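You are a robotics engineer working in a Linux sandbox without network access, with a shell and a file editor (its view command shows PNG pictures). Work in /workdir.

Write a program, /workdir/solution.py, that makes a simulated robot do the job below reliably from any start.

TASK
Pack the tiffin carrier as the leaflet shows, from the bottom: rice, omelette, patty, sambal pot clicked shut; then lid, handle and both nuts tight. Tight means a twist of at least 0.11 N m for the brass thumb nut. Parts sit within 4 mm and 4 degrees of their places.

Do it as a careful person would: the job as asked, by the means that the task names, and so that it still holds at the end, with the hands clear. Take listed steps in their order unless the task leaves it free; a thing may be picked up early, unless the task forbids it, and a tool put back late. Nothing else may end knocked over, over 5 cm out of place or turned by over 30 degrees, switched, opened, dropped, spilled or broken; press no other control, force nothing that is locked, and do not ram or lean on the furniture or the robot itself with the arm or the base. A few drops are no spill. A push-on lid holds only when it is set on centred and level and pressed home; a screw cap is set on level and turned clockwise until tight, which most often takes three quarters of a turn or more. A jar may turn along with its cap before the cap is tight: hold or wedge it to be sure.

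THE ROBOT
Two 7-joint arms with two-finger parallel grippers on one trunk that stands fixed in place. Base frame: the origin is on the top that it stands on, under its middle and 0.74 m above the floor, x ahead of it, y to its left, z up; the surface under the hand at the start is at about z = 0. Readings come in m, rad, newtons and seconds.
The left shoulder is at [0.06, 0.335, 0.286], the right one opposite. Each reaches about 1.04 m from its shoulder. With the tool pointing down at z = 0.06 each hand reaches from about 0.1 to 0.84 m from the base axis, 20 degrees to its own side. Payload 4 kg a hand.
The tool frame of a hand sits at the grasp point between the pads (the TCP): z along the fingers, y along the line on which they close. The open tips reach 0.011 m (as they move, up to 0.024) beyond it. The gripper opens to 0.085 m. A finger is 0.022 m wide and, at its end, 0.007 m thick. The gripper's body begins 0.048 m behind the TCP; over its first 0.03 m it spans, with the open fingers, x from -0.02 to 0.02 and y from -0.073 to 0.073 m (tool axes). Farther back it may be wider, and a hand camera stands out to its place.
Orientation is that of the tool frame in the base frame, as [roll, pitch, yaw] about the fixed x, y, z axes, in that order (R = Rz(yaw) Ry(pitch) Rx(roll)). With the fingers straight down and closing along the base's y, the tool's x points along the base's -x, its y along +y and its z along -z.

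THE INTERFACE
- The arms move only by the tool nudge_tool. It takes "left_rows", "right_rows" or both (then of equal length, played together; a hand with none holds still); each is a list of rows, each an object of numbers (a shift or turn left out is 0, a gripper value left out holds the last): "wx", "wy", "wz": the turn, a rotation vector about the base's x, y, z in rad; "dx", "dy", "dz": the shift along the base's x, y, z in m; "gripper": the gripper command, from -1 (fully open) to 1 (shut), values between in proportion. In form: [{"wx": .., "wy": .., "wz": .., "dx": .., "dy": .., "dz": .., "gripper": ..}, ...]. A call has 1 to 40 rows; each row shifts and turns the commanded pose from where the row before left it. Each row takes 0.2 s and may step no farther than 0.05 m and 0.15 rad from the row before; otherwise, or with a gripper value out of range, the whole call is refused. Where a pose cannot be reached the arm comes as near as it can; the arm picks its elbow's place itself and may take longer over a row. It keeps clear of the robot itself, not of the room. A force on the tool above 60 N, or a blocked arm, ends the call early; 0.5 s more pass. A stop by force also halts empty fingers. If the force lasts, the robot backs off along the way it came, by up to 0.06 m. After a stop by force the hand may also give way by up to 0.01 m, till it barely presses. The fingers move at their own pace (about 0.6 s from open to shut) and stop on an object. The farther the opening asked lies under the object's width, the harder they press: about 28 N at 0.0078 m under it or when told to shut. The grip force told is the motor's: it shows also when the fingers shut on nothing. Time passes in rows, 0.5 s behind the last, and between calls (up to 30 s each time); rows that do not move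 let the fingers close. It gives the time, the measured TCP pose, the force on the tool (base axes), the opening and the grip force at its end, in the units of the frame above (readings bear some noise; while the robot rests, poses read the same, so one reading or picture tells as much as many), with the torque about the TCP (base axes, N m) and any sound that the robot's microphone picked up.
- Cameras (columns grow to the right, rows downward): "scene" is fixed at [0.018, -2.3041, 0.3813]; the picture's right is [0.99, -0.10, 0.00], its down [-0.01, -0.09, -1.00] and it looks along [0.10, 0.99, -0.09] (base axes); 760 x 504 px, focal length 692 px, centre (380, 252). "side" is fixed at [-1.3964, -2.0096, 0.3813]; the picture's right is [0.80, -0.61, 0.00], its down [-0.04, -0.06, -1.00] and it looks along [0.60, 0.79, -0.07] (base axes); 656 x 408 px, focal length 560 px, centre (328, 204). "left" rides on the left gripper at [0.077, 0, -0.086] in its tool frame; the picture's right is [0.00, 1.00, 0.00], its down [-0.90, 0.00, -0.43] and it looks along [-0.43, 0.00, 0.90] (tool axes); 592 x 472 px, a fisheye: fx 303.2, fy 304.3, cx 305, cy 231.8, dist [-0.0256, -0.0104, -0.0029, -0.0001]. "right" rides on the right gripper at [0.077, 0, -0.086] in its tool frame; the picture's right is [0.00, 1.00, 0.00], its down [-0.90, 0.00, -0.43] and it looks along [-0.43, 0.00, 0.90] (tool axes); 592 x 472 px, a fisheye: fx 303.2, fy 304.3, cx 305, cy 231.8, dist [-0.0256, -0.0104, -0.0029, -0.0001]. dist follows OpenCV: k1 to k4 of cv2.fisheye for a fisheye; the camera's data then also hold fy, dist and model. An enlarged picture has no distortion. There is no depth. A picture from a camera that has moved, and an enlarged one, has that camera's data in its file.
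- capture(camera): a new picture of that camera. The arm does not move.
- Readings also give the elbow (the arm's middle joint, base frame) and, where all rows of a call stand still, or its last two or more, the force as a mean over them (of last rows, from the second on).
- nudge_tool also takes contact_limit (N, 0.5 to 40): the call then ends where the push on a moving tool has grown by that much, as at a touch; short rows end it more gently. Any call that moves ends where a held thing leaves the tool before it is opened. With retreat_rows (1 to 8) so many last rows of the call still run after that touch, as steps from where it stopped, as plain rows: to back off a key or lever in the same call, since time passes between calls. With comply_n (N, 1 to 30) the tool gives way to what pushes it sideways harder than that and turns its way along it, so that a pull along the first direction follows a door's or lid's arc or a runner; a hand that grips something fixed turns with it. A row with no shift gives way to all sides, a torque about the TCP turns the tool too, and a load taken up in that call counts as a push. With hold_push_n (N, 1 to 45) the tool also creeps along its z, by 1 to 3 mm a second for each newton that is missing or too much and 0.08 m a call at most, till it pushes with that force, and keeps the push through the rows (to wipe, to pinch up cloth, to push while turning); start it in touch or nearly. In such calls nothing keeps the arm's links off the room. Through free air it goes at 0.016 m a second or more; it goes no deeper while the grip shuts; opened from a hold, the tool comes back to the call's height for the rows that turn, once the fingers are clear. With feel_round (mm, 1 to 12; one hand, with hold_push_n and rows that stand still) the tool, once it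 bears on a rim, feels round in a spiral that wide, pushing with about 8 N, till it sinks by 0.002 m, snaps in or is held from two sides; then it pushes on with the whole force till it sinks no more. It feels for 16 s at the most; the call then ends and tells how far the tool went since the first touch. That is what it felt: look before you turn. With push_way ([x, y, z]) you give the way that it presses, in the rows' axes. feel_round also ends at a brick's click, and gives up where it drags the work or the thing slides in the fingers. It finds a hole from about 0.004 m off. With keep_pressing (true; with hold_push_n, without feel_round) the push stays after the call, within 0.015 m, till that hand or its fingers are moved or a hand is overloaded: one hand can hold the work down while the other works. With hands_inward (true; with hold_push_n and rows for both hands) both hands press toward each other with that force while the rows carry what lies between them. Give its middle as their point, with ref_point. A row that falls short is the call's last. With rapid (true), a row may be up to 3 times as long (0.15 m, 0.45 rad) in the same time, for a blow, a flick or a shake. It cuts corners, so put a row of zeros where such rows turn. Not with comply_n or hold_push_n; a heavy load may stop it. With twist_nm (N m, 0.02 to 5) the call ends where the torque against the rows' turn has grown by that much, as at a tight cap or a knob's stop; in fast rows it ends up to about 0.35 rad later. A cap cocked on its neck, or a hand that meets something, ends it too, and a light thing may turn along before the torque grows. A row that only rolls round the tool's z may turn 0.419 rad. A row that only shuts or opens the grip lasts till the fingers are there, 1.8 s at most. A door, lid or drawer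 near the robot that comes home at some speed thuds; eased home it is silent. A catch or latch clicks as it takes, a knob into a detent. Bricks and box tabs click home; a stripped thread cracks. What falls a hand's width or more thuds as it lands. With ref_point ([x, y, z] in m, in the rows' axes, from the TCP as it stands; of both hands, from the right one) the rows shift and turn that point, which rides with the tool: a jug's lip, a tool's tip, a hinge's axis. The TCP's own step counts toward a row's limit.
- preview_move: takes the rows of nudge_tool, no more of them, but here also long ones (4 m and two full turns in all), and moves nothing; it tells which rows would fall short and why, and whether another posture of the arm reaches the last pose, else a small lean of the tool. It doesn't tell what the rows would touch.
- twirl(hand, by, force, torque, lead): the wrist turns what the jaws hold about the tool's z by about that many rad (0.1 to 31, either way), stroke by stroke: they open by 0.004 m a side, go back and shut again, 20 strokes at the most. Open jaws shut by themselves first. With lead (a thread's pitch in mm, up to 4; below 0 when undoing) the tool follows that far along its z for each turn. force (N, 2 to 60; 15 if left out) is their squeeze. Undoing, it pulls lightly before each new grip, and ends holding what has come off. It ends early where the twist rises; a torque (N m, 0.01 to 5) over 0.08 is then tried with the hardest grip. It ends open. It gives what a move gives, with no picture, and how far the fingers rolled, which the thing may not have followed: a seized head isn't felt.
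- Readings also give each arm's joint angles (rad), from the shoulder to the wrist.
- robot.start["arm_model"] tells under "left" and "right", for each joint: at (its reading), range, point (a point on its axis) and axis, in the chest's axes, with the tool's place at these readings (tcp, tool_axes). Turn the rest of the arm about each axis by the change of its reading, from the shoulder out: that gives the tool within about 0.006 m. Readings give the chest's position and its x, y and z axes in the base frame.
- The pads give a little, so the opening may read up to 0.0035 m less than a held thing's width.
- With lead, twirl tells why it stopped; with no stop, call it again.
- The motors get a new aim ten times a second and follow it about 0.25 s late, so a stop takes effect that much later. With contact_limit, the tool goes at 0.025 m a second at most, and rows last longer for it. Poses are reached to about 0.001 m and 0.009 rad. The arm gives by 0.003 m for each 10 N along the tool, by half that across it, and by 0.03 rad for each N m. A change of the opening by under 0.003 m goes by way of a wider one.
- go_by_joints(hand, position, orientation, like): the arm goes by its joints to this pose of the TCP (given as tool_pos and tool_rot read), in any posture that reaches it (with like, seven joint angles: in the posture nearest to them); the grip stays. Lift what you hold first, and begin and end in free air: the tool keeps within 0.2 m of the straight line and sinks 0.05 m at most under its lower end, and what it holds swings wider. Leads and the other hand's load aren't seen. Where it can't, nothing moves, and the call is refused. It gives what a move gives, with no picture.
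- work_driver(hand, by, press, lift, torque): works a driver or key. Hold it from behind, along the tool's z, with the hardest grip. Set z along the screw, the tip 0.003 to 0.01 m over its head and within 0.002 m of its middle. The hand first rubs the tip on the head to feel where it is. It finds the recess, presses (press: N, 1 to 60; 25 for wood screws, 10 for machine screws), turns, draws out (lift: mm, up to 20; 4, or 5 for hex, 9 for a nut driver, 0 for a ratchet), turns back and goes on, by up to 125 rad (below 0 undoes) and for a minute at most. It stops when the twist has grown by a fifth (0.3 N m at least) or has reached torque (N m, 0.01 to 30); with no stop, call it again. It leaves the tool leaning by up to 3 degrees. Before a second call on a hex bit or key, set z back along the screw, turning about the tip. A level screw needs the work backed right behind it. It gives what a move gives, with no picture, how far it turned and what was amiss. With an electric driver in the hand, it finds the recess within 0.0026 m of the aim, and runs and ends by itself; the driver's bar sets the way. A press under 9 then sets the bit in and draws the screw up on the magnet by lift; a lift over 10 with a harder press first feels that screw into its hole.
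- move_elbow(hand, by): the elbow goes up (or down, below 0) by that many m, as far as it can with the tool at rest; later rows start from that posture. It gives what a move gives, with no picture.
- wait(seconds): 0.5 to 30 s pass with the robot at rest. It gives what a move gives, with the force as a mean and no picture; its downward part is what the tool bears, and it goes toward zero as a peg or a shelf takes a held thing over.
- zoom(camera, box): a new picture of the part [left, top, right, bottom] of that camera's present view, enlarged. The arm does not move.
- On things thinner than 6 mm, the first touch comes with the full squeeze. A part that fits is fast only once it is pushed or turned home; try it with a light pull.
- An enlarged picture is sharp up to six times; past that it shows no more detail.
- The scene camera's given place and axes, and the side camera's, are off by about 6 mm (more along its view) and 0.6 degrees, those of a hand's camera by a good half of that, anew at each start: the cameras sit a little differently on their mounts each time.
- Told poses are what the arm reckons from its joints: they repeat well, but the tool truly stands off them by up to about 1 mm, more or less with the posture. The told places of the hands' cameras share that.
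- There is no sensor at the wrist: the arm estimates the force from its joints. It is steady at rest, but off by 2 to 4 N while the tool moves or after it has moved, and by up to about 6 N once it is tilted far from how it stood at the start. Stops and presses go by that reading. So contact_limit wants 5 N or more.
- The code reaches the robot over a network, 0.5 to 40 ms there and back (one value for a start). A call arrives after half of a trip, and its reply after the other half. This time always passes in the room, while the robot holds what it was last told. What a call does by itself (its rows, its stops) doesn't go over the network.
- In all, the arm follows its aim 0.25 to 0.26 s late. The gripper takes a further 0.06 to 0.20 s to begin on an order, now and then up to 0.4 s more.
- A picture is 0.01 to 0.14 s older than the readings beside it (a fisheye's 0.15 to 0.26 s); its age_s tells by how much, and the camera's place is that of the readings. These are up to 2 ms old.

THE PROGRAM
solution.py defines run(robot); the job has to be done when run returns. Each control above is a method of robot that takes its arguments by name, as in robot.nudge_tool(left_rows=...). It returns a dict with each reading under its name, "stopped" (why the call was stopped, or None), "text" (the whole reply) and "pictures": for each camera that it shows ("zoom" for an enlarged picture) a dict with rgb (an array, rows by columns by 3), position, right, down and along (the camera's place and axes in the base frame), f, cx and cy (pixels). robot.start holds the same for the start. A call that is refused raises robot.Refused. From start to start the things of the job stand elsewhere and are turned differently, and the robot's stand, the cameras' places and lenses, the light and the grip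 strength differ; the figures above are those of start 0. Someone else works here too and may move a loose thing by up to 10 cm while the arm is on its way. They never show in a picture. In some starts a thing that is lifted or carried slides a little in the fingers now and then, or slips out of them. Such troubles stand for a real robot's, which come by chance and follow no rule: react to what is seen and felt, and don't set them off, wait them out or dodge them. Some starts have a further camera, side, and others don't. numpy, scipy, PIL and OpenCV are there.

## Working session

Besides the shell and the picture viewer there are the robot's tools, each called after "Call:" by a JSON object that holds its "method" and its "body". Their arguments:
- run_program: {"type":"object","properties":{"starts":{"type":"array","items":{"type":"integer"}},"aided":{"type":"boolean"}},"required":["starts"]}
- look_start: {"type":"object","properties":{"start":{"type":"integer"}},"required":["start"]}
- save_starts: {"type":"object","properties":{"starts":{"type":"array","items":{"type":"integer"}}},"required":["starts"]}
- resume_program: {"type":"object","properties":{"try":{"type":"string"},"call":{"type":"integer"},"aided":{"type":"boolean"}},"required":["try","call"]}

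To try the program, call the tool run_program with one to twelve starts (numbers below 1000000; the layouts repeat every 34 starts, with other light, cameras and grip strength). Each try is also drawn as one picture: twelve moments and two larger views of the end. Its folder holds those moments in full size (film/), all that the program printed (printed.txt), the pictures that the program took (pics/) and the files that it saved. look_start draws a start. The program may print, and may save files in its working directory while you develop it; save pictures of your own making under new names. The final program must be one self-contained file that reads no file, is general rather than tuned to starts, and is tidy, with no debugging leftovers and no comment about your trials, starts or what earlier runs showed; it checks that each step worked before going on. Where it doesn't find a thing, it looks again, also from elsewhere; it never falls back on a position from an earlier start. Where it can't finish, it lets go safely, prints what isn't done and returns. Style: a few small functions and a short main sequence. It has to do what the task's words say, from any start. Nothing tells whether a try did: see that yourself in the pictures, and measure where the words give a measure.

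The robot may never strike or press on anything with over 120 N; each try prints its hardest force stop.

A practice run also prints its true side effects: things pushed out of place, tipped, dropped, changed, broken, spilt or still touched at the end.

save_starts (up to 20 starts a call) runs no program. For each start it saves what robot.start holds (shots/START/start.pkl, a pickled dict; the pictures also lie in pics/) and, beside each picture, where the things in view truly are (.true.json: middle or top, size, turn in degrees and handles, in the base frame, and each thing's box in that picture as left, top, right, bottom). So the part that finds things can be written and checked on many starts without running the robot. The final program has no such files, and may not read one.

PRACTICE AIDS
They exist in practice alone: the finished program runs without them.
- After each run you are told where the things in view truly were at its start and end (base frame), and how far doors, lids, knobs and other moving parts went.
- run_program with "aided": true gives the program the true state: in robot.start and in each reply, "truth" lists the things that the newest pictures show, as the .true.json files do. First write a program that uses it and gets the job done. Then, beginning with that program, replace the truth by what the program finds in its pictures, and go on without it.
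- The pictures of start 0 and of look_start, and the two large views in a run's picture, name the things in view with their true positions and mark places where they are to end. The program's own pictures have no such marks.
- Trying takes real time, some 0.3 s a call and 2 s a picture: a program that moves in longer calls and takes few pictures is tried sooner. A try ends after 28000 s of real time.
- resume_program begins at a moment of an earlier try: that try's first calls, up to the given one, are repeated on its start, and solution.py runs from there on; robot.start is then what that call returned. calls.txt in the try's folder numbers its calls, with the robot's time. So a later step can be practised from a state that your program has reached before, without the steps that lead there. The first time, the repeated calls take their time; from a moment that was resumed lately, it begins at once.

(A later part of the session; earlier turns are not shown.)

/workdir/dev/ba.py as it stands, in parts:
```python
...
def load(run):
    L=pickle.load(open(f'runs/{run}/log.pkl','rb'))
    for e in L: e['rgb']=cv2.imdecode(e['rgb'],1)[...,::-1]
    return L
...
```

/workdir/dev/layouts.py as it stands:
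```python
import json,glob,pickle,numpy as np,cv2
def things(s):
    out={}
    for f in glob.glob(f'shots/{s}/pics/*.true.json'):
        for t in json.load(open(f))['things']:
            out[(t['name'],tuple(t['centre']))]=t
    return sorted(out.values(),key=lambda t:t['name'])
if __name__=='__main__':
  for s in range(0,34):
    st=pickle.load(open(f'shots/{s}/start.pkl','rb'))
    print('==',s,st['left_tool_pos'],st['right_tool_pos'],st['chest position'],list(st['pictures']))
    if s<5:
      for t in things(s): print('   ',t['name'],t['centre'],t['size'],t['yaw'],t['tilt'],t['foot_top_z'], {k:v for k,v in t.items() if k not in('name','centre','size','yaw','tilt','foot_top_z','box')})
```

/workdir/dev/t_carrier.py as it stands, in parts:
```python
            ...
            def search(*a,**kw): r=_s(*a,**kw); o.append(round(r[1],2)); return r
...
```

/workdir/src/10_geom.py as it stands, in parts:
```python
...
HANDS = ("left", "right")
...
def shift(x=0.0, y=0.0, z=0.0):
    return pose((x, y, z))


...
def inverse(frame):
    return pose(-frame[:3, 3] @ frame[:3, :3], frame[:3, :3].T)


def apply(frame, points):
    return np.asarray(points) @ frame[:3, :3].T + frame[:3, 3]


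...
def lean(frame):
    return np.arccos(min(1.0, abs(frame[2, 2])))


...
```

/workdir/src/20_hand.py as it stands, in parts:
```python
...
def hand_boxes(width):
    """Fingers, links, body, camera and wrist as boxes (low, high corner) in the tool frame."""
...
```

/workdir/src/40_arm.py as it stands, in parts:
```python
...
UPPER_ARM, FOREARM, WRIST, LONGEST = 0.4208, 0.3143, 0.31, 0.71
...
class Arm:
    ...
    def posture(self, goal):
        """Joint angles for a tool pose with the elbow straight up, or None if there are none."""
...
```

```bash
cd /workdir && cat > /tmp/p.py <<'E'
exec(open('dev/geo2.py').read())
import re
R=pickle.load(open('runs/011_start3/probe.pkl','rb'))+pickle.load(open('runs/011_start33/probe.pkl','rb'))
class Rb: pass
rb=Rb(); rb.start=pickle.load(open('shots/3/start.pkl','rb')); A={h:Arm(rb,h) for h in HANDS}
def elbow(arm,tool):
    j=arm.posture(tool)
    if j is None: return None
    b=-arm.side*j[0]; return arm.shoulder+UPPER_ARM*np.array([np.sin(j[1])*np.cos(b),np.sin(j[1])*np.sin(b),np.cos(j[1])])
def boxd(tool,P,boxes):
    p=apply(inverse(tool),P)[:,None]; return np.linalg.norm(np.maximum(np.maximum(boxes[:,0]-p,p-boxes[:,1]),0),axis=2).min(0)
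rows=[]
for h,k,tool,d,oj,oe,ot,txt in R:
    m=re.search(r'fall short: row ([\d, ]*) \(row (\d+): ([^;]*); short by ([\d.]*)',txt)
    if not m: continue
    n=int(m[2])
    if n<=3: continue
    t=shift(*-d[:2]*.006*(n-2.5))@tool; arm=A[h]; other=A['left' if h=='right' else 'right']; e=elbow(arm,t); w=apply(t,(0,0,-WRIST))
    B=hand_boxes(.0852)
    post=np.linspace(other.shoulder*[1,1,0],other.shoulder,30); up=np.linspace(other.shoulder,oe,40); own=np.linspace(arm.shoulder*[1,1,0],arm.shoulder,30); mast=np.linspace((0,0,0),(0,0,.8),60)
    fa=np.linspace(e if e is not None else w,w,30)
    def f(P): b=boxd(t,P,B); return [b[:8].min(),b[8],b[9],b[10],b[11],np.linalg.norm(fa[:,None]-P,axis=2).min()]
    rows.append((k,m[3],h,t,np.array([f(post),f(up),f(own),f(mast)])*1e3,e is None))
for k,why in ((0,'the arm would meet the other arm'),(0,"the arm would meet the robot's body"),(3,"the arm would meet the robot's body"),(4,"the arm would meet the robot's body")):
    S=[r for r in rows if (r[0]==k or k==0 and r[0]<3) and r[1]==why]; print(k,why,len(S))
    M=np.array([r[4] for r in S]); 
    for i,nm in enumerate(('post','upper','own','mast')):
        print('  ',nm,'min hand-box dist pct',np.percentile(M[:,i,:5].min(1),[0,10,50,90,100]),'forearm',np.percentile(M[:,i,5],[0,10,50,90,100]))
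    idx={0:slice(0,2),3:slice(3,4),4:slice(2,3)}[k]
    for r in sorted(S,key=lambda r:-r[4][idx,:5].min())[:9]: print('     ',r[2][0],(r[3][:3,3]*1e3).round(),'lean %.0f'%np.degrees(lean(r[3])),r[4][idx].round().astype(int).tolist(),r[5])
E
python /tmp/p.py
```

```text
0 the arm would meet the other arm 191
   post min hand-box dist pct [ 37.12  48.99  60.96  77.63 128.41] forearm [109.25 143.74 278.75 347.46 385.52]
   upper min hand-box dist pct [ 8.21 29.19 57.08 72.21 90.49] forearm [ 64.21 101.26 143.61 283.09 328.71]
   own min hand-box dist pct [367.42 457.64 519.9  560.49 607.4 ] forearm [380.33 419.25 420.8  420.8  714.61]
   mast min hand-box dist pct [ 40.   151.5  216.92 264.08 306.84] forearm [  1.98  47.76 113.21 162.69 325.05]
      r [123. 228. 150.] lean 0 [[101, 100, 84, 152, 150, 214], [124, 107, 84, 152, 150, 134]] False
      l [ 169. -281.  150.] lean 0 [[96, 94, 78, 145, 144, 210], [120, 101, 78, 145, 144, 114]] False
      l [ 140. -250.   30.] lean 0 [[101, 93, 77, 143, 143, 125], [217, 181, 77, 187, 164, 115]] False
      r [166. 281. 220.] lean 0 [[97, 96, 80, 148, 162, 272], [97, 95, 76, 145, 144, 113]] False
      r [273. 241.  30.] lean 23 [[187, 173, 78, 206, 189, 119], [277, 243, 75, 239, 207, 115]] False
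      r [133. 242. 150.] lean 0 [[90, 90, 75, 143, 140, 210], [116, 97, 75, 143, 140, 119]] False
      l [ 173. -292.  150.] lean 0 [[98, 96, 80, 146, 146, 210], [122, 102, 74, 146, 144, 111]] False
      l [ 147. -251.  150.] lean 0 [[92, 92, 76, 143, 142, 210], [117, 98, 74, 143, 140, 124]] False
      r [148. 267.  30.] lean 0 [[90, 88, 72, 139, 138, 124], [212, 179, 72, 184, 160, 112]] False
0 the arm would meet the robot's body 117
   post min hand-box dist pct [40.58 46.35 50.96 58.61 72.66] forearm [109.86 141.77 194.2  289.14 308.17]
   upper min hand-box dist pct [ 50.4   66.23  92.56 151.47 192.86] forearm [ 99.67 121.79 177.39 278.78 298.01]
   own min hand-box dist pct [359.31 432.44 511.34 568.43 608.09] forearm [372.78 415.26 420.8  420.8  420.8 ]
   mast min hand-box dist pct [ 39.16 132.84 221.81 269.17 303.52] forearm [  6.08  40.56 130.09 200.25 225.81]
      r [167. 307.  80.] lean 0 [[90, 88, 72, 138, 138, 152], [168, 138, 72, 155, 141, 112]] False
      r [129. 307.  80.] lean 23 [[70, 77, 69, 135, 155, 211], [165, 142, 113, 180, 179, 196]] False
      r [150. 267.  80.] lean 0 [[89, 89, 73, 140, 139, 154], [168, 138, 67, 157, 142, 112]] False
      l [ 131. -311.   80.] lean 23 [[64, 72, 65, 131, 151, 207], [162, 139, 109, 177, 175, 183]] False
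      r [167. 306.  30.] lean 0 [[78, 78, 64, 134, 128, 123], [207, 174, 64, 180, 152, 111]] False
      l [ 164. -301.   80.] lean 0 [[82, 81, 65, 132, 131, 148], [164, 133, 63, 150, 135, 100]] False
      r [167. 307.  30.] lean 0 [[74, 74, 62, 132, 124, 123], [206, 172, 62, 179, 148, 111]] False
      l [ 130. -298.   80.] lean 23 [[61, 74, 67, 133, 152, 210], [161, 140, 110, 178, 176, 188]] False
      r [162. 304.  80.] lean 0 [[78, 78, 62, 131, 128, 149], [162, 131, 61, 149, 132, 100]] False
3 the arm would meet the robot's body 71
   post min hand-box dist pct [106.09 193.03 243.26 284.85 329.34] forearm [144.39 266.44 356.41 489.09 560.46]
   upper min hand-box dist pct [ 95.43 195.23 257.99 296.34 372.87] forearm [129.75 263.72 342.49 455.   543.98]
   own min hand-box dist pct [193.33 232.13 261.16 314.86 341.84] forearm [253.04 306.79 364.82 416.69 420.8 ]
   mast min hand-box dist pct [ 0.    0.    2.21 32.64 52.72] forearm [ 11.72  28.63  78.97 152.34 264.85]
      r [ 46. -12.  30.] lean 45 [[53, 70, 72, 129, 164, 260]] False
      l [65. -3. 30.] lean 23 [[50, 63, 55, 122, 141, 180]] False
      l [37. 29. 30.] lean 45 [[49, 70, 72, 129, 164, 265]] True
      l [47. -6. 30.] lean 23 [[53, 49, 42, 108, 128, 152]] False
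      l [89. -6. 30.] lean 0 [[42, 42, 38, 105, 94, 88]] False
      r [105.  20.  30.] lean 23 [[36, 41, 71, 126, 122, 97]] False
      r [106. -14.  30.] lean 0 [[33, 33, 62, 112, 90, 107]] False
      l [ 60. -38.  80.] lean 23 [[33, 48, 45, 115, 127, 165]] False
      l [91. 57. 30.] lean 23 [[32, 33, 71, 115, 105, 143]] False
4 the arm would meet the robot's body 134
   post min hand-box dist pct [352.9  477.41 634.08 704.21 716.9 ] forearm [388.44 525.86 701.42 859.77 935.91]
   upper min hand-box dist pct [352.15 471.27 629.18 708.31 751.79] forearm [388.13 493.13 645.12 828.66 936.57]
   own min hand-box dist pct [32.89 42.53 49.65 58.6  68.6 ] forearm [235.17 265.78 303.75 348.2  360.19]
   mast min hand-box dist pct [ 35.05 188.94 320.01 377.01 391.2 ] forearm [ 66.21 171.47 324.71 493.18 611.99]
      l [159. 301. 220.] lean 0 [[92, 84, 69, 136, 152, 266]] True
      l [155. 358. 300.] lean 23 [[66, 73, 72, 73, 116, 304]] False
      l [120. 302. 300.] lean 0 [[64, 82, 92, 140, 179, 328]] False
      l [103. 286. 300.] lean 45 [[62, 110, 127, 156, 203, 356]] False
      l [117. 360. 300.] lean 45 [[61, 107, 125, 153, 200, 354]] False
      r [ 115. -287.  300.] lean 0 [[61, 82, 92, 139, 179, 328]] False
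      r [  64. -411.  300.] lean 23 [[61, 103, 116, 157, 199, 349]] False
      l [159. 287. 220.] lean 0 [[65, 65, 61, 130, 137, 268]] True
      l [140. 274. 220.] lean 0 [[77, 76, 60, 129, 144, 264]] True
```

```bash
cd /workdir && python - <<'E'
import pickle,glob,re,numpy as np
for r in sorted(glob.glob('runs/010*')):
  T=open(r+'/out.txt').read().split('\n'); L=pickle.load(open(r+'/spy.pkl','rb')); out=[]
  kind=None;a=None
  for l in T:
    m=re.match(r'\[(\d+) (\d+)s\]\s+(.*)',l)
    if not m: continue
    i,s=int(m[1]),m[3]
    if s.startswith('plan'): kind,h=s.split()[1],('left' if ' left' in s else 'right')
    if s.startswith('squeeze') and kind in('rice','omelette','patty'): a=i
    elif a and (s.startswith('lower') or 'thud' in s or 'left the' in s):
      g=[L[j][2][h+'_grip_force'] for j in range(a,i) if 't' in L[j][2]]; lost=not s.startswith('lower')
      out.append(f"{kind[0]} {g[0]}:{min(g)}-{max(g)}"+(f" LOST->{[ (L[j][2][h+'_grip_force']) for j in range(i,i+3) if 't' in L[j][2]]}" if lost else '')); a=None
  print(r[5:],' | '.join(out))
E
sed -n '/^\[30[0-9] /,+14p' runs/010_start6/out.txt | cut -c1-160 | head -24; python - <<'E'
import pickle
L=pickle.load(open('/workdir/runs/010_start4/spy.pkl','rb'))
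for i in (175,183,190,201):
  for j in range(i,i+6):
    for t in L[j][2].get('truth') or []:
      if t['name'] in('rice mound','tiffin frame'): print(j,t['name'],t['centre'],t['tilt'])
E
```

```text
010_start1 r 2.7:2.4-3.4 | r 3.2:2.2-3.3 | o 2.6:2.0-3.5 | p 2.6:2.2-3.4
010_start10 r 3.9:3.9-3.9 LOST->[0.0, 0.0, 0.0] | r 3.2:3.2-3.2 LOST->[0.0, 0.1, 0.0] | r 2.9:2.9-2.9 LOST->[0.0, 0.1, 0.1] | r 3.1:3.1-3.1 LOST->[0.0, 0.1, 0.0] | r 2.5:0.0-2.5
010_start21 r 2.9:2.8-3.7 | r 2.5:2.3-3.5 | o 2.9:2.7-3.2 | o 2.9:1.9-3.2 | p 2.7:2.2-3.3
010_start3 r 3.3:2.3-3.7 | o 4.0:3.4-4.5 | p 3.2:2.2-3.5
010_start30 r 3.3:2.6-3.3 | r 2.5:2.1-3.3 | o 3.8:3.3-4.3 | o 3.0:1.9-3.1 | p 3.7:2.7-3.7
[302 467s]   ! nudge_tool  stopped in row 14 (right hand): the held thing left the tool; the commanded pose is now the measured one
trouble: stopped in row 14 (right hand): the held thing left the tool; the commanded pose is now the measured one
[307 476s]   lower 2.4 F [-0.6, 1.3, 0.1] off [-0.42  0.17] 
[327 508s] survey 8 board [340.42  12.66  -0.08] frame [308.45  24.18 103.85]
[327 508s] PACK patty
[327 508s]  plan patty right lean 0 
[333 523s]   locate patty 0.93 at [117.58  88.85   0.07] tilt 0.1 | err [ 0.56 -0.15] foot 0 tilt 0 moved 1.1
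[342 536s]   squeeze w 49.9 g 2.8
[348 543s]   rod 0.67 [0.13 0.23 0.03] err [ 0.55  0.07 -0.31]
[351 545s]   rod 0.69 [-0.28 -0.13  0.03] err [-0.22 -0.37  0.22]
[354 552s]   hold 0.87 [ 0.36  0.23 -1.03  0.   -0.11  0.12] at [307.92  24.66 253.62] tilt 0.4 | err [-0.12 -0.28] foot 254 tilt 0 g 2.6
[358 560s]   hold 0.64 [ 0.24 -0.2  -0.15 -0.   -0.11  0.  ] at [307.91  24.88 112.37] tilt 0.4 | err [-0.12 -0.05] foot 113 tilt 0 g 2.2
[359 562s]   lower 0.9 F [0.4, 0.8, 1.1] off [-0.49 -0.18] 
[363 565s]   locate patty 0.85 at [307.42  24.63 101.65] tilt 0.2 | err [0.39 0.62] foot 101 tilt 0 moved 0.3
[363 565s]  seated [  0.25   0.4   93.73  -0.26  -0.25 130.34]
175 tiffin frame [0.247, 0.039, 0.119] 0
175 rice mound [0.247, 0.037, 0.032] 0
176 tiffin frame [0.247, 0.039, 0.119] 0
176 rice mound [0.247, 0.037, 0.032] 0
177 tiffin frame [0.247, 0.039, 0.119] 0
177 rice mound [0.247, 0.037, 0.032] 0
178 tiffin frame [0.247, 0.039, 0.119] 0
178 rice mound [0.247, 0.037, 0.032] 0
179 tiffin frame [0.247, 0.039, 0.119] 0
179 rice mound [0.247, 0.037, 0.032] 0
180 tiffin frame [0.247, 0.039, 0.119] 0
180 rice mound [0.247, 0.037, 0.032] 0
183 tiffin frame [0.247, 0.039, 0.119] 0
183 rice mound [0.247, 0.037, 0.032] 0
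184 tiffin frame [0.247, 0.039, 0.119] 0
184 rice mound [0.247, 0.037, 0.032] 0
185 tiffin frame [0.247, 0.039, 0.119] 0
185 rice mound [0.247, 0.037, 0.032] 0
186 tiffin frame [0.247, 0.039, 0.119] 0
186 rice mound [0.247, 0.037, 0.032] 0
187 tiffin frame [0.247, 0.039, 0.119] 0
187 rice mound [0.247, 0.037, 0.032] 0
188 tiffin frame [0.247, 0.039, 0.119] 0
188 rice mound [0.247, 0.037, 0.032] 0
190 tiffin frame [0.247, 0.039, 0.119] 0
190 rice mound [0.247, 0.037, 0.032] 0
191 tiffin frame [0.247, 0.039, 0.119] 0
191 rice mound [0.247, 0.037, 0.032] 0
192 tiffin frame [0.247, 0.039, 0.119] 0
192 rice mound [0.247, 0.037, 0.032] 0
193 tiffin frame [0.247, 0.039, 0.119] 0
193 rice mound [0.247, 0.037, 0.032] 0
194 tiffin frame [0.247, 0.039, 0.119] 0
194 rice mound [0.247, 0.037, 0.032] 0
195 tiffin frame [0.247, 0.039, 0.119] 0
195 rice mound [0.247, 0.037, 0.032] 0
201 tiffin frame [0.247, 0.039, 0.119] 0
201 rice mound [0.247, 0.037, 0.032] 0
202 tiffin frame [0.247, 0.039, 0.119] 0
202 rice mound [0.247, 0.037, 0.032] 0
203 tiffin frame [0.247, 0.039, 0.119] 0
203 rice mound [0.247, 0.037, 0.032] 0
204 tiffin frame [0.247, 0.039, 0.119] 0
204 rice mound [0.247, 0.037, 0.032] 0
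205 tiffin frame [0.247, 0.039, 0.119] 0
205 rice mound [0.247, 0.037, 0.032] 0
206 tiffin frame [0.247, 0.039, 0.119] 0
206 rice mound [0.247, 0.037, 0.032] 0Traceback (most recent call last):
  File "<stdin>", line 13, in <module>
IndexError: list index out of range
```

```bash
cd /workdir; wc -l src/*.py; cat src/10_geom.py src/20_hand.py src/30_view.py
```

```text
   78 src/10_geom.py
   24 src/20_hand.py
  221 src/30_view.py
  138 src/40_arm.py
  142 src/50_parts.py
  206 src/60_scene.py
  173 src/70_plan.py
   97 src/75_handle.py
  235 src/80_job.py
 1314 total
from dataclasses import dataclass, replace
from functools import cached_property
from typing import Callable

import cv2
import numpy as np
from scipy.ndimage import gaussian_filter1d
from scipy.optimize import linear_sum_assignment
from scipy.spatial import KDTree
from scipy.spatial.transform import Rotation

MM = 0.001
UP = np.array([0.0, 0.0, 1.0])
HANDS = ("left", "right")


class Trouble(Exception):
    """A step did not work out."""


class Refusal(Trouble):
    """The robot turned a call down and did not move."""


# ---------------------------------------------------------------- poses (4 x 4)

def unit(v):
    return v / (np.linalg.norm(v, axis=-1, keepdims=True) + 1e-12)


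def pose(position=(0, 0, 0), rotation=None):
    out = np.eye(4)
    out[:3, 3] = position
    if rotation is not None:
        out[:3, :3] = rotation
    return out


def shift(x=0.0, y=0.0, z=0.0):
    return pose((x, y, z))


def turn(x=0.0, y=0.0, z=0.0):
    return pose(rotation=Rotation.from_rotvec((x, y, z)).as_matrix())


def inverse(frame):
    return pose(-frame[:3, 3] @ frame[:3, :3], frame[:3, :3].T)


def apply(frame, points):
    return np.asarray(points) @ frame[:3, :3].T + frame[:3, 3]


def heading(frame):
    return np.arctan2(frame[1, 0], frame[0, 0])


def lean(frame):
    return np.arccos(min(1.0, abs(frame[2, 2])))


def upright(frame):
    return pose(frame[:3, 3]) @ turn(z=heading(frame))


def gap(a, b):
    """Level distance between two poses."""
    return np.linalg.norm(a[:2, 3] - b[:2, 3])


def difference(goal, start):
    """Shift and rotation vector from one pose to another, in base axes."""
    spin = Rotation.from_matrix(goal[:3, :3] @ start[:3, :3].T).as_rotvec()
    return np.r_[goal[:3, 3] - start[:3, 3], spin]


FINGERS_DOWN = turn(y=np.pi)


# ---------------------------------------------------------------- the hand's shape

OPEN = 0.0852


def tip_reach(width):
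    """How far the fingertips stand beyond the TCP at this opening."""
    return np.sqrt(0.0575 ** 2 - (width / 2 - 0.0057) ** 2) - 0.0329


def hand_boxes(width):
    """Fingers, links, body, camera and wrist as boxes (low, high corner) in the tool frame."""
    half, tip = width / 2 / MM, tip_reach(width) / MM
    span = max(half + 32, 64)
    finger = [(11, half + 7, tip), (8, half + 12.5, tip - 9), (14, half + 20, tip - 39), (20, span, tip - 44)]
    boxes = [[(-x, half, tip - 75), (x, y, z)] for x, y, z in finger]
    boxes += [[(-x, -y, tip - 75), (x, -half, z)] for x, y, z in finger]
    boxes += [[(-20, -span, -100), (20, span, -53)],
              [(-36, -36, -310), (36, 36, -72)],
              [(30, -13, -135), (98, 13, -86)],
              [(30, -46, -175), (78, 46, -136)]]
    return np.array(boxes) * MM


# ---------------------------------------------------------------- pictures and edge fitting

def to_pixels(lens, camera, points):
    """Pixel coordinates of base-frame points, for a fisheye or an enlarged picture."""
    x, y, z = np.moveaxis(apply(inverse(camera), points), -1, 0)
    if "dist" in lens:
        radius = np.hypot(x, y) + 1e-9
        angle = np.arctan2(radius, z)
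        scale = angle * np.polyval([*lens["dist"][::-1], 1], angle ** 2) / radius
    else:
        scale = 1 / np.maximum(z, 1e-3)
    return np.stack([lens["cx"] + lens["f"] * x * scale,
                     lens["cy"] + lens.get("fy", lens["f"]) * y * scale], -1)


@dataclass
class View:
    """A picture of a hand's camera, with the boxes (tool frame) that block its sight."""
    picture: dict
    camera: np.ndarray
    tool: np.ndarray
    screens: np.ndarray

    @property
    def eye(self):
        return self.camera[:3, 3]

    @cached_property
    def tones(self):
        return np.log(self.picture["rgb"].astype(np.float32) + 12)

    def colours(self, points):
        """Logarithms of the colours at these points."""
        pixels = (to_pixels(self.picture, self.camera, points) - 0.5).astype(np.float32)
        found = cv2.remap(self.tones, pixels.reshape(len(points), -1, 2), None, cv2.INTER_LINEAR,
                          borderMode=cv2.BORDER_REPLICATE)
        return found.reshape(*pixels.shape[:-1], 3)

    def shows(self, points):
        """Which points are inside the picture and not hidden by the hand."""
        pixels = to_pixels(self.picture, self.camera, points)
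        size = np.array(self.picture["rgb"].shape[1::-1])
        seen = np.all((pixels > 3) & (pixels < size - 3), axis=-1)
        if "dist" in self.picture:
            seen &= unit(points - self.eye) @ self.camera[:3, 2] > 0.56
        eye = apply(inverse(self.tool), self.eye)
        ray = apply(inverse(self.tool), points[seen]) - eye + 1e-9
        clear = np.ones(len(ray), bool)
        for low, high in self.screens:
            near, far = (low - 0.7 * MM - eye) / ray, (high + 0.7 * MM - eye) / ray
            enter, leave = np.minimum(near, far).max(-1), np.maximum(near, far).min(-1)
            clear &= (enter > leave) | (enter > 1) | (leave < 0)
        seen[seen] = clear
        return seen

    def smoothed(self, point, size):
        """The view without the detail under this size at a point."""
        pixels = int(size * self.picture["f"] / np.linalg.norm(point - self.eye)) | 1
        return replace(self, picture=dict(self.picture, rgb=cv2.medianBlur(self.picture["rgb"], pixels)))


# An outline is a function of the eye's place that returns rows of visible edge points:
# x, y, z, the edge's direction, and how far the surface bulges out to its right. All in mm.

def line(start, end, count, bulge=0.0):
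    points = np.linspace(start, end, count)
    return np.c_[points, np.tile(unit(points[-1] - points[0]), (count, 1)), np.full(count, bulge)]


def circle(radius, z, count, x=0.0, bulge=0.0):
    angle = np.arange(count) * 2 * np.pi / count
    cos, sin, zero = np.cos(angle), np.sin(angle), np.zeros(count)
    return np.c_[x + radius * cos, radius * sin, z + zero, -sin, cos, zero, bulge + zero]


def tube(edges):
    """Both sides of a wire that runs along these edge points."""
    return np.vstack([edges, edges * (1, 1, 1, -1, -1, -1, 1)])


def facing(eye, edges, slope):
    """Whether a face at a circle, its normal this many degrees above level, is turned to the eye."""
    outward = np.cross(edges[:, 3:6], UP)
    normal = outward * np.cos(np.radians(slope)) + UP * np.sin(np.radians(slope))
    return np.sum(normal * (eye - edges[:, :3]), axis=1) > 0


def corner(eye, edges, low, high):
    """The part of a circle that shows as an edge, between faces of these two slopes."""
    below, above = facing(eye, edges, low), facing(eye, edges, high)
    edges[below & ~above, 3:6] *= -1
    return edges[(below ^ above) | (below & above & (edges[:, 6] == 0))]


def flanks(eye, radius, bottom, top, count, x=0.0):
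    """The two outline lines of an upright cylinder."""
    distance = np.hypot(eye[0] - x, eye[1])
    if distance < 1.2 * radius:
        return np.zeros((0, 7))
    toward, half = np.arctan2(eye[1], eye[0] - x), np.arccos(radius / distance)
    rows = []
    for angle, ends in ((toward + half, (bottom, top)), (toward - half, (top, bottom))):
        foot = (x + radius * np.cos(angle), radius * np.sin(angle))
        rows.append(line((*foot, ends[0]), (*foot, ends[1]), count))
    return np.vstack(rows)


def drum(eye, radius, bottom, top, rounding=0.0):
    """The edges of a short cylinder."""
    upper = circle(radius - rounding, top - rounding, 48, bulge=rounding)
    lower = circle(radius - rounding, bottom + rounding, 48, bulge=rounding)
    return np.vstack([corner(eye, upper, 0, 90), corner(eye, lower, -90, 0),
                      flanks(eye, radius, bottom + rounding + 1, top - rounding - 1, 3)])


def not_behind(eye, edges, radius, bottom, top):
    """Drops edge points that an upright cylinder round the origin hides."""
    along = edges[:, None, :3] + np.linspace(0.005, 0.7, 60)[:, None] * (eye - edges[:, None, :3])
    inside = (np.hypot(along[..., 0], along[..., 1]) < radius) & (along[..., 2] > bottom) & (along[..., 2] < top)
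    return edges[~inside.any(axis=1)]


def edge_points(view, outline, place):
    """The visible points of an outline in the base frame, with their directions and normals."""
    edges = outline(apply(inverse(place), view.eye) / MM)
    points, along = apply(place, edges[:, :3] * MM), edges[:, 3:6] @ place[:3, :3].T
    normal = unit(np.cross(points - view.eye, along))
    points = points + edges[:, 6:] * MM * normal
    seen = view.shows(points)
    return points[seen], along[seen], normal[seen]


def edge_offsets(view, outline, place, reach):
    """Outline points, their normals, and the offset and strength of the nearest edge in the picture."""
    points, along, normal = edge_points(view, outline, place)
    if not len(points):
        return np.zeros((0, 8))
    pixel = np.linalg.norm(points - view.eye, axis=1).mean() / view.picture["f"]
    step = max(reach / 12, pixel / 2)
    offsets = np.arange(-28, 29) * step
    grid = (points[:, None, None] + offsets[:, None, None] * normal[:, None, None]
            + np.array([-3, 0, 3])[:, None] * step * along[:, None, None])
    profile = view.colours(grid).mean(axis=2)
    slope = np.linalg.norm(gaussian_filter1d(profile, 1.6, axis=1, order=1, mode="nearest"), axis=2) * 4
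    left, mid, right = slope[:, :-2], slope[:, 1:-1], slope[:, 2:]
    merit = np.sqrt(mid) * np.exp(-0.5 * (offsets[1:-1] / reach) ** 2) * ((mid >= left) & (mid > right))
    best = np.arange(len(points)), merit.argmax(axis=1)
    vertex = 0.5 * (left - right)[best] / np.minimum((left - 2 * mid + right)[best], -1e-9)
    offset = offsets[1:-1][best[1]] + step * np.clip(vertex, -1, 1)
    return np.c_[points, normal, offset, mid[best] ** 2 / (mid[best] ** 2 + 0.07 ** 2)]


def fit(views, outline, guess, slack, reaches):
    """Moves an outline onto the edges in the views; returns its pose and the share of it that is borne out.

    slack is how far the guess may be off (mm and degrees, own axes); reaches are the search widths in mm.
    """
    place, slack = guess, np.array(slack) * np.repeat([MM, np.pi / 180], 3) + 1e-7
    for reach in np.array(reaches) * MM:
        found = np.vstack([edge_offsets(view, outline, place, reach) for view in views])
        if len(found) < 8:
            return guess, 0.0
        points, normal = apply(inverse(place), found[:, :3]), found[:, 3:6] @ place[:3, :3]
        offset, strength = found[:, 6], found[:, 7]
        jacobian, step = np.c_[normal, np.cross(points, normal)], np.zeros(6)
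        prior = difference(inverse(place) @ guess, np.eye(4))
        for spread in np.array([1.0, 0.7, 0.5, 0.35, 0.25]) * reach:
            weight = strength / (1 + ((offset - jacobian @ step) / spread) ** 2) ** 2 / reach ** 2
            step = np.linalg.solve(jacobian.T * weight @ jacobian + np.diag(slack ** -2.0),
                                   jacobian.T * weight @ offset + prior / slack ** 2)
        place = place @ shift(*step[:3]) @ turn(*step[3:])
    return place, np.mean(strength * np.exp(-((offset - jacobian @ step) / (0.6 * reach)) ** 2))


def lattice(spans, step):
    """Shifts (m) that fill a box of these half sizes (mm)."""
    axes = [np.arange(-(span // size), span // size + 1) * size for span, size in zip(spans, np.broadcast_to(step, 3))]
    return np.stack(np.meshgrid(*axes), axis=-1).reshape(-1, 3) * MM


def slide(views, outline, guess, shifts, blur):
    """For each shift of a guess, how well the outline then runs along edges rather than over texture."""
    match = [np.zeros((len(shifts), 1))]
    for view in views:
        points, along, normal = edge_points(view, outline, guess)
        if len(points):
            moved = points + shifts[:, None]
            across, lengthwise = (np.sum((view.colours(moved + step) - view.colours(moved - step)) ** 2, axis=2)
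                                  for step in (blur * normal, blur * along))
            match.append(across / (across + 3 * lengthwise + 0.12 ** 2))
    return np.hstack(match).mean(axis=1)


def best(results):
    return max(results, key=lambda result: result[1])


def search(views, outline, guesses, shifts, slack, reaches, tries=4):
    """Slides each guess about, then fits the most promising distinct places."""
    reach = reaches[0] * MM
    match = np.array([slide(views, outline, guess, shifts, 0.6 * reach) for guess in guesses])
    results = []
    for _ in range(tries):
        which, where = np.unravel_index(match.argmax(), match.shape)
        results.append(fit(views, outline, pose(shifts[where]) @ guesses[which], slack, reaches))
        match[which, np.linalg.norm(shifts - shifts[where], axis=1) < 3 * reach] = 0
    return best(results)


def pad_outline(eye):
    """The edges of both open finger pads in the tool frame."""
    rows = []
    for side in (1, -1):
        face, back, outer = side * 42.45, side * 44.03, side * 49.07
        rows += [line((10.9, back, -24), (10.9, back, 4), 10), line((10.9, outer, -24), (10.9, outer, -4), 10),
                 line((-10.9, face, -24), (-10.9, face, 4), 10), line((-7, face, 11.3), (7, face, 11.3), 6),
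                 line((-9, face, -25.92), (9, face, -25.92), 6)]
        rows += [line((10.9, back + side, z), (10.9, outer - side, z), 6) for z in (-25.92, 8.04)]
    return np.vstack(rows)
```

```bash
cd /workdir; cat src/40_arm.py src/50_parts.py
```

```text
# ---------------------------------------------------------------- one arm

UPPER_ARM, FOREARM, WRIST, LONGEST = 0.4208, 0.3143, 0.31, 0.71
GRAIN = np.repeat([MM, np.radians(0.5)], 3)


def camera_pose(picture):
    axes = np.stack([picture["right"], picture["down"], picture["along"]], axis=1)
    return pose(picture["position"], Rotation.from_matrix(axes).as_matrix())


class Arm:
    def __init__(self, robot, hand):
        self.robot, self.hand, self.readings, self.sounds = robot, hand, robot.start, ""
        self.side = 1 if hand == "left" else -1
        model = robot.start["arm_model"][hand]
        self.shoulder = np.add(robot.start["chest position"], model["point"][1])
        self.limits = np.array(model["range"]) + (0.08, -0.08)
        self.lens = robot.start["pictures"][hand]
        self.mount = inverse(self.tool) @ camera_pose(self.lens)

    def reading(self, name):
        return self.readings[f"{self.hand}_{name}"]

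    @property
    def tool(self):
        return pose(self.reading("tool_pos"), Rotation.from_euler("xyz", self.reading("tool_rot")).as_matrix())

    @property
    def width(self):
        return self.reading("width")

    def act(self, control, may_stop=False, **arguments):
        """Runs a control that gives readings; returns why it was stopped, where that may happen."""
        try:
            self.readings = getattr(self.robot, control)(**arguments)
        except self.robot.Refused as refusal:
            raise Refusal(f"{control} was refused: {refusal}") from refusal
        self.sounds += str(self.readings.get("heard", ""))
        if self.readings["stopped"] and not may_stop:
            raise Trouble(self.readings["stopped"])
        return self.readings["stopped"]

    def wrist(self, tool):
        """The way from the shoulder to the wrist."""
        return apply(tool, (0, 0, -WRIST)) - self.shoulder

    def posture(self, goal):
        """Joint angles for a tool pose with the elbow straight up, or None if there are none."""
        wrist = self.wrist(goal)
        span, bearing = np.linalg.norm(wrist), np.arctan2(wrist[1], wrist[0])
        if not 0.26 < span < LONGEST:
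            return None
        bend = np.arccos((span ** 2 - UPPER_ARM ** 2 - FOREARM ** 2) / (2 * UPPER_ARM * FOREARM))
        lift = np.arccos(wrist[2] / span) - np.arcsin(FOREARM * np.sin(bend) / span)
        rest = (inverse(turn(z=bearing) @ turn(y=lift + bend)) @ goal @ turn(z=np.pi))[:3, :3]
        swivel, pitch, roll = Rotation.from_matrix(rest).as_euler("ZYZ")
        joints = np.array([-self.side * bearing, lift, 0, bend, self.side * swivel, pitch, self.side * roll])
        return joints if np.all((joints > self.limits[:, 0]) & (joints < self.limits[:, 1])) else None

    def swing(self, goal):
        """Goes by the joints, with the arm drawn in half way through a wide swing; for free air only."""
        joints = self.posture(goal)
        if joints is None:
            raise Trouble(f"the {self.hand} arm does not reach there")
        bearings = [np.arctan2(*self.wrist(tool)[1::-1]) for tool in (self.tool, goal)]
        if np.ptp(bearings) > 0.7:
            roll = self.side * (joints[6] + self.reading("joint angles")[6]) / 2
            middle = pose((*self.shoulder[:2], goal[2, 3])) @ turn(z=np.mean(bearings)) @ shift(0.42)
            self.swing(middle @ turn(z=np.pi - roll) @ FINGERS_DOWN)
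        try:
            self.act("go_by_joints", hand=self.hand, position=goal[:3, 3].tolist(), like=joints.tolist(),
                     orientation=Rotation.from_matrix(goal[:3, :3]).as_euler("xyz").tolist())
        except Refusal:
            self.move(goal)

    def nudge(self, step, count=1, width=None, rest=0, **options):
        row = dict(zip(("dx", "dy", "dz", "wx", "wy", "wz"), (np.asarray(step) / count).tolist()))
        if width is not None:
            row["gripper"] = float(np.clip(1 - 2 * width / OPEN, -1, 1))
        return self.act("nudge_tool", **{f"{self.hand}_rows": [row] * count + [{"dx": 0.0}] * rest}, **options)

    def move(self, goal, pace=0.03, **options):
        """Goes in a straight line, by pace metres a row."""
        for _ in range(2):
            step = difference(goal, self.tool)
            rows = max(np.linalg.norm(step[:3]) / pace, np.linalg.norm(step[3:]) / 0.1)
            if np.all(abs(step) < GRAIN) or self.nudge(step, int(min(np.ceil(rows), 38)), **options):
                return
            if np.all(abs(difference(goal, self.tool)) < 6 * GRAIN):
                return
        raise Trouble(f"the {self.hand} arm fell short")

    def feel(self, goal, pace=0.005):
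        """Goes slowly toward a pose until something is in the way."""
        self.move(goal, pace, contact_limit=9, may_stop=True)

    def settle(self, goal):
        """Takes out what is left of the distance to a pose, in the arm's smallest steps."""
        for _ in range(3):
            left = difference(goal, self.tool) / GRAIN
            steps = np.fix(left + 0.4 * np.sign(left))
            if not steps.any():
                return
            self.nudge(steps * GRAIN, 1 + int(np.abs(steps).max() // 10), rest=1)

    def set_grip(self, width):
        self.nudge(np.zeros(6), width=width, rest=2, may_stop=True)
        for _ in range(2):
            if abs(self.width - width) > 0.0015 and self.reading("grip_force") < 1:
                self.nudge(np.zeros(6), width=width, rest=2, may_stop=True)

    def view(self, picture):
        return View(picture, self.tool @ self.mount, self.tool, hand_boxes(self.width)[:10])

    def look(self, point=None, radius=None):
        """A view of the hand's camera: all of it, or enlarged round a ball of this radius."""
        self.act("wait", seconds=0.5)
        camera = self.tool @ self.mount
        half = np.inf if point is None else self.lens["f"] * radius / np.linalg.norm(point - camera[:3, 3])
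        if half > 150:
            return self.view(self.robot.capture(camera=self.hand)["pictures"][self.hand])
        half, size = max(half, 30), np.array(self.lens["rgb"].shape[1::-1])
        middle = np.clip(to_pixels(self.lens, camera, point), half + 1, size - half - 1)
        box = np.r_[middle - half, middle + half].astype(int).tolist()
        return self.view(self.robot.zoom(camera=self.hand, box=box)["pictures"]["zoom"])

    def calibrate(self):
        """Finds the camera's true place on the hand from the open finger pads."""
        views = [replace(self.look(apply(self.tool, (0, side * 0.046, -0.006)), 0.03), screens=()) for side in (1, -1)]
        shifts = lattice((11, 11, 16), (1, 1, 2)) @ views[0].camera[:3, :3].T
        place, score = search(views, pad_outline, [self.tool], shifts, (6, 6, 6, 1.5, 1.5, 1.5),
                              (1.2, 1, 0.8, 0.6, 0.5, 0.4, 0.3, 0.3), tries=8)
        if score < 0.5:
            raise Trouble(f"the {self.hand} camera does not show its fingers")
        self.mount = inverse(place) @ self.tool @ self.mount


# ---------------------------------------------------------------- the parts (mm; origin: middle of the foot)

ROD_X, ROD_TOP = 66.0, 222.0


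def tin_outline(eye):
    rows = [tube(circle(53.6, 44.9, 60, bulge=1.22))]
    for x in (ROD_X, -ROD_X):
        top, hole_top, hole_foot = circle(9, 37.9, 24, x), circle(4.55, 37.9, 24, x), circle(4.55, 33.8, 24, x)
        ear = np.vstack([top[~facing(eye, top, -10) & (abs(top[:, 0]) > 61)],
                         hole_top[facing(eye, hole_top, -20)], hole_foot[~facing(eye, hole_foot, 20)]])
        rows.append(not_behind(eye, ear, 55, 0, 46))
    return np.vstack(rows)


def lid_outline(eye):
    outer, inner, foot = circle(26.9, 23, 36), circle(24.2, 23, 36), circle(26.9, 11.7, 36)
    return np.vstack([not_behind(eye, tube(circle(54.5, 6.1, 60, bulge=1.1)), 27, 10, 23),
                      outer[~facing(eye, outer, 0)], inner[facing(eye, inner, 0)], foot[facing(eye, foot, 0)]])


def rice_outline(eye):
    profile = np.array([(27, 0.5), (28.7, 3), (28.6, 11), (27, 20), (25.1, 25), (21.5, 28), (8, 30.5)])
    slopes = np.r_[-90, np.degrees(np.arctan2(-np.diff(profile[:, 0]), np.diff(profile[:, 1]))), 90]
    return np.vstack([corner(eye, circle(radius, z, 60, bulge=0.01), below, above)
                      for (radius, z), below, above in zip(profile, slopes, slopes[1:])])


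def pot_outline(eye):
    return np.vstack([not_behind(eye, drum(eye, 24, 0, 17), 20.5, 17, 24), circle(20.5, 23.8, 36),
                      circle(17.4, 23.8, 36)])


def nut_outline(eye):
    rows = [drum(eye, 12.7, 4.5, 16), not_behind(eye, drum(eye, 7.5, 0, 4.5), 12.7, 4.5, 16)]
    return np.vstack(rows + [circle(3.7, 16, 16)] * int(eye[2] > 40))


def handle_outline(eye):
    rows = [tube(line((-18, 0, 46.3), (18, 0, 46.3), 6, bulge=2.9))]
    for side in (1, -1):
        rows += [line((-76, side * 11.9, 11.3), (76, side * 11.9, 11.3), 20),
                 line((side * 79.6, -10, 11.3), (side * 79.6, 10, 11.3), 10)]
        if eye[2] > 0.9 * abs(eye[0] - side * ROD_X):
            rows.append(circle(3.8, 11.6, 20, side * ROD_X))
    return np.vstack(rows)


def tip_outline(eye):
    """The threaded end of a rod, with the origin at its very top."""
    return np.vstack([circle(2, 0, 24), corner(eye, circle(2.95, -1.5, 24, bulge=0.01), 0, 45), flanks(eye, 3, -12, -2, 8)])


def frame_outline(eye):
    rods = [flanks(eye, 2.7, 30, ROD_TOP, 16, x) for x in (ROD_X, -ROD_X)]
    lugs = [line((side * 60, y, 6), (side * 75, y, 6), 5) for side in (1, -1) for y in (10.5, -10.5)]
    return np.vstack([circle(56, 9, 48), *rods, *lugs])


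def hue(centre, width, strength):
    """A test of how much colours (lightness, red over green, green over blue) are of a hue."""
    def likeness(colours):
        angle = np.degrees(np.arctan2(colours[..., 2], colours[..., 1]))
        vivid = np.clip(2 * np.hypot(colours[..., 1], colours[..., 2]) / strength - 1, 0, 1)
        return vivid * np.exp(-0.5 * ((angle - centre) / width) ** 2)
    return likeness


def white(colours):
    return 0.7 * colours[..., 0] - 0.42 * np.hypot(colours[..., 1], colours[..., 2])


def grey(colours):
    return np.clip(1.2 - 1.5 * np.hypot(colours[..., 1], colours[..., 2]), 0, 1)


def rings(*sizes, x=0.0):
    """Surface points on circles of (radius, height)."""
    return np.vstack([circle(radius, z, int(radius / 1.5) + 4, x)[:, :3] for radius, z in sizes]) * MM


def at_rods(*sizes):
    return np.vstack([rings(*sizes, x=x) for x in (ROD_X, -ROD_X)])


@dataclass(frozen=True, eq=False)
class Kind:
    name: str
    radius: float
    height: float
    outline: Callable
    likeness: Callable
    cloud: np.ndarray
    span: float = 0.0       # width between the pads
    tips: float = 0.0       # height of the fingertips over the foot
    length: float = 0.0     # half the straight stretch of a long part
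    holes: float = None     # height at which the rods enter it
    is_round: bool = True
    is_soft: bool = False


def food(name, radius, height, likeness, span):
    return Kind(name, radius, height, lambda eye: drum(eye, radius, 0, height, 3), likeness,
                rings((radius, 0), (radius, height)), span, 6, is_soft=True)


GREEN, YELLOW = hue(147, 35, 0.8), hue(82, 12, 1.9)
FRAME = Kind("frame", 56, ROD_TOP, frame_outline, grey,
             np.vstack([rings((56, 0), (56, 9)), at_rods(*[(3, z) for z in range(2, 223, 20)])]), is_round=False)
TIN = Kind("tin", 55, 46, tin_outline, GREEN,
           np.vstack([rings((50, 0), (55, 23), (55, 46), (51.5, 46)), at_rods((9, 38))]), 3.6, 20,
           holes=34, is_round=False)
LID = Kind("lid", 55.5, 23, lid_outline, GREEN, rings((54, 0), (55.5, 7), (27, 23)), 53.8, 14)
HANDLE = Kind("handle", 12, 49, handle_outline, hue(38, 12, 1.2),
              np.vstack([lattice((80, 12, 0), 4) + UP * z for z in (0, 0.012)] + [lattice((30, 0, 0), 5) + UP * 0.049]),
              24, 3, length=68, holes=0, is_round=False)
RICE = replace(food("rice", 28.2, 31, white, 56.5), outline=rice_outline)
OMELETTE = food("omelette", 27.9, 16.7, YELLOW, 55.7)
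PATTY = food("patty", 25.85, 20.7, hue(54, 10, 1.6), 51.7)
POT = Kind("sambal pot", 24, 24, pot_outline, hue(18, 14, 1.7), rings((24, 0), (24, 17), (20.5, 24)), 48, 6)
POT_LID = Kind("pot lid", 24, 11, lambda eye: drum(eye, 24, 0, 11, 0.8), white, rings((24, 0), (24, 11)), 48, 2.5)
NUT = Kind("nut", 12.7, 16, nut_outline, YELLOW, rings((7.5, 0), (12.7, 4.5), (12.7, 16)), 25.3, 4, holes=0)


@dataclass(eq=False)
class Part:
    kind: Kind
    place: np.ndarray

    @property
    def middle(self):
        return apply(self.place, UP * self.kind.height * MM / 2)

    @property
    def cloud(self):
        return apply(self.place, self.kind.cloud)

    @property
    def size(self):
        return np.linalg.norm(self.cloud - self.middle, axis=1).max()
```

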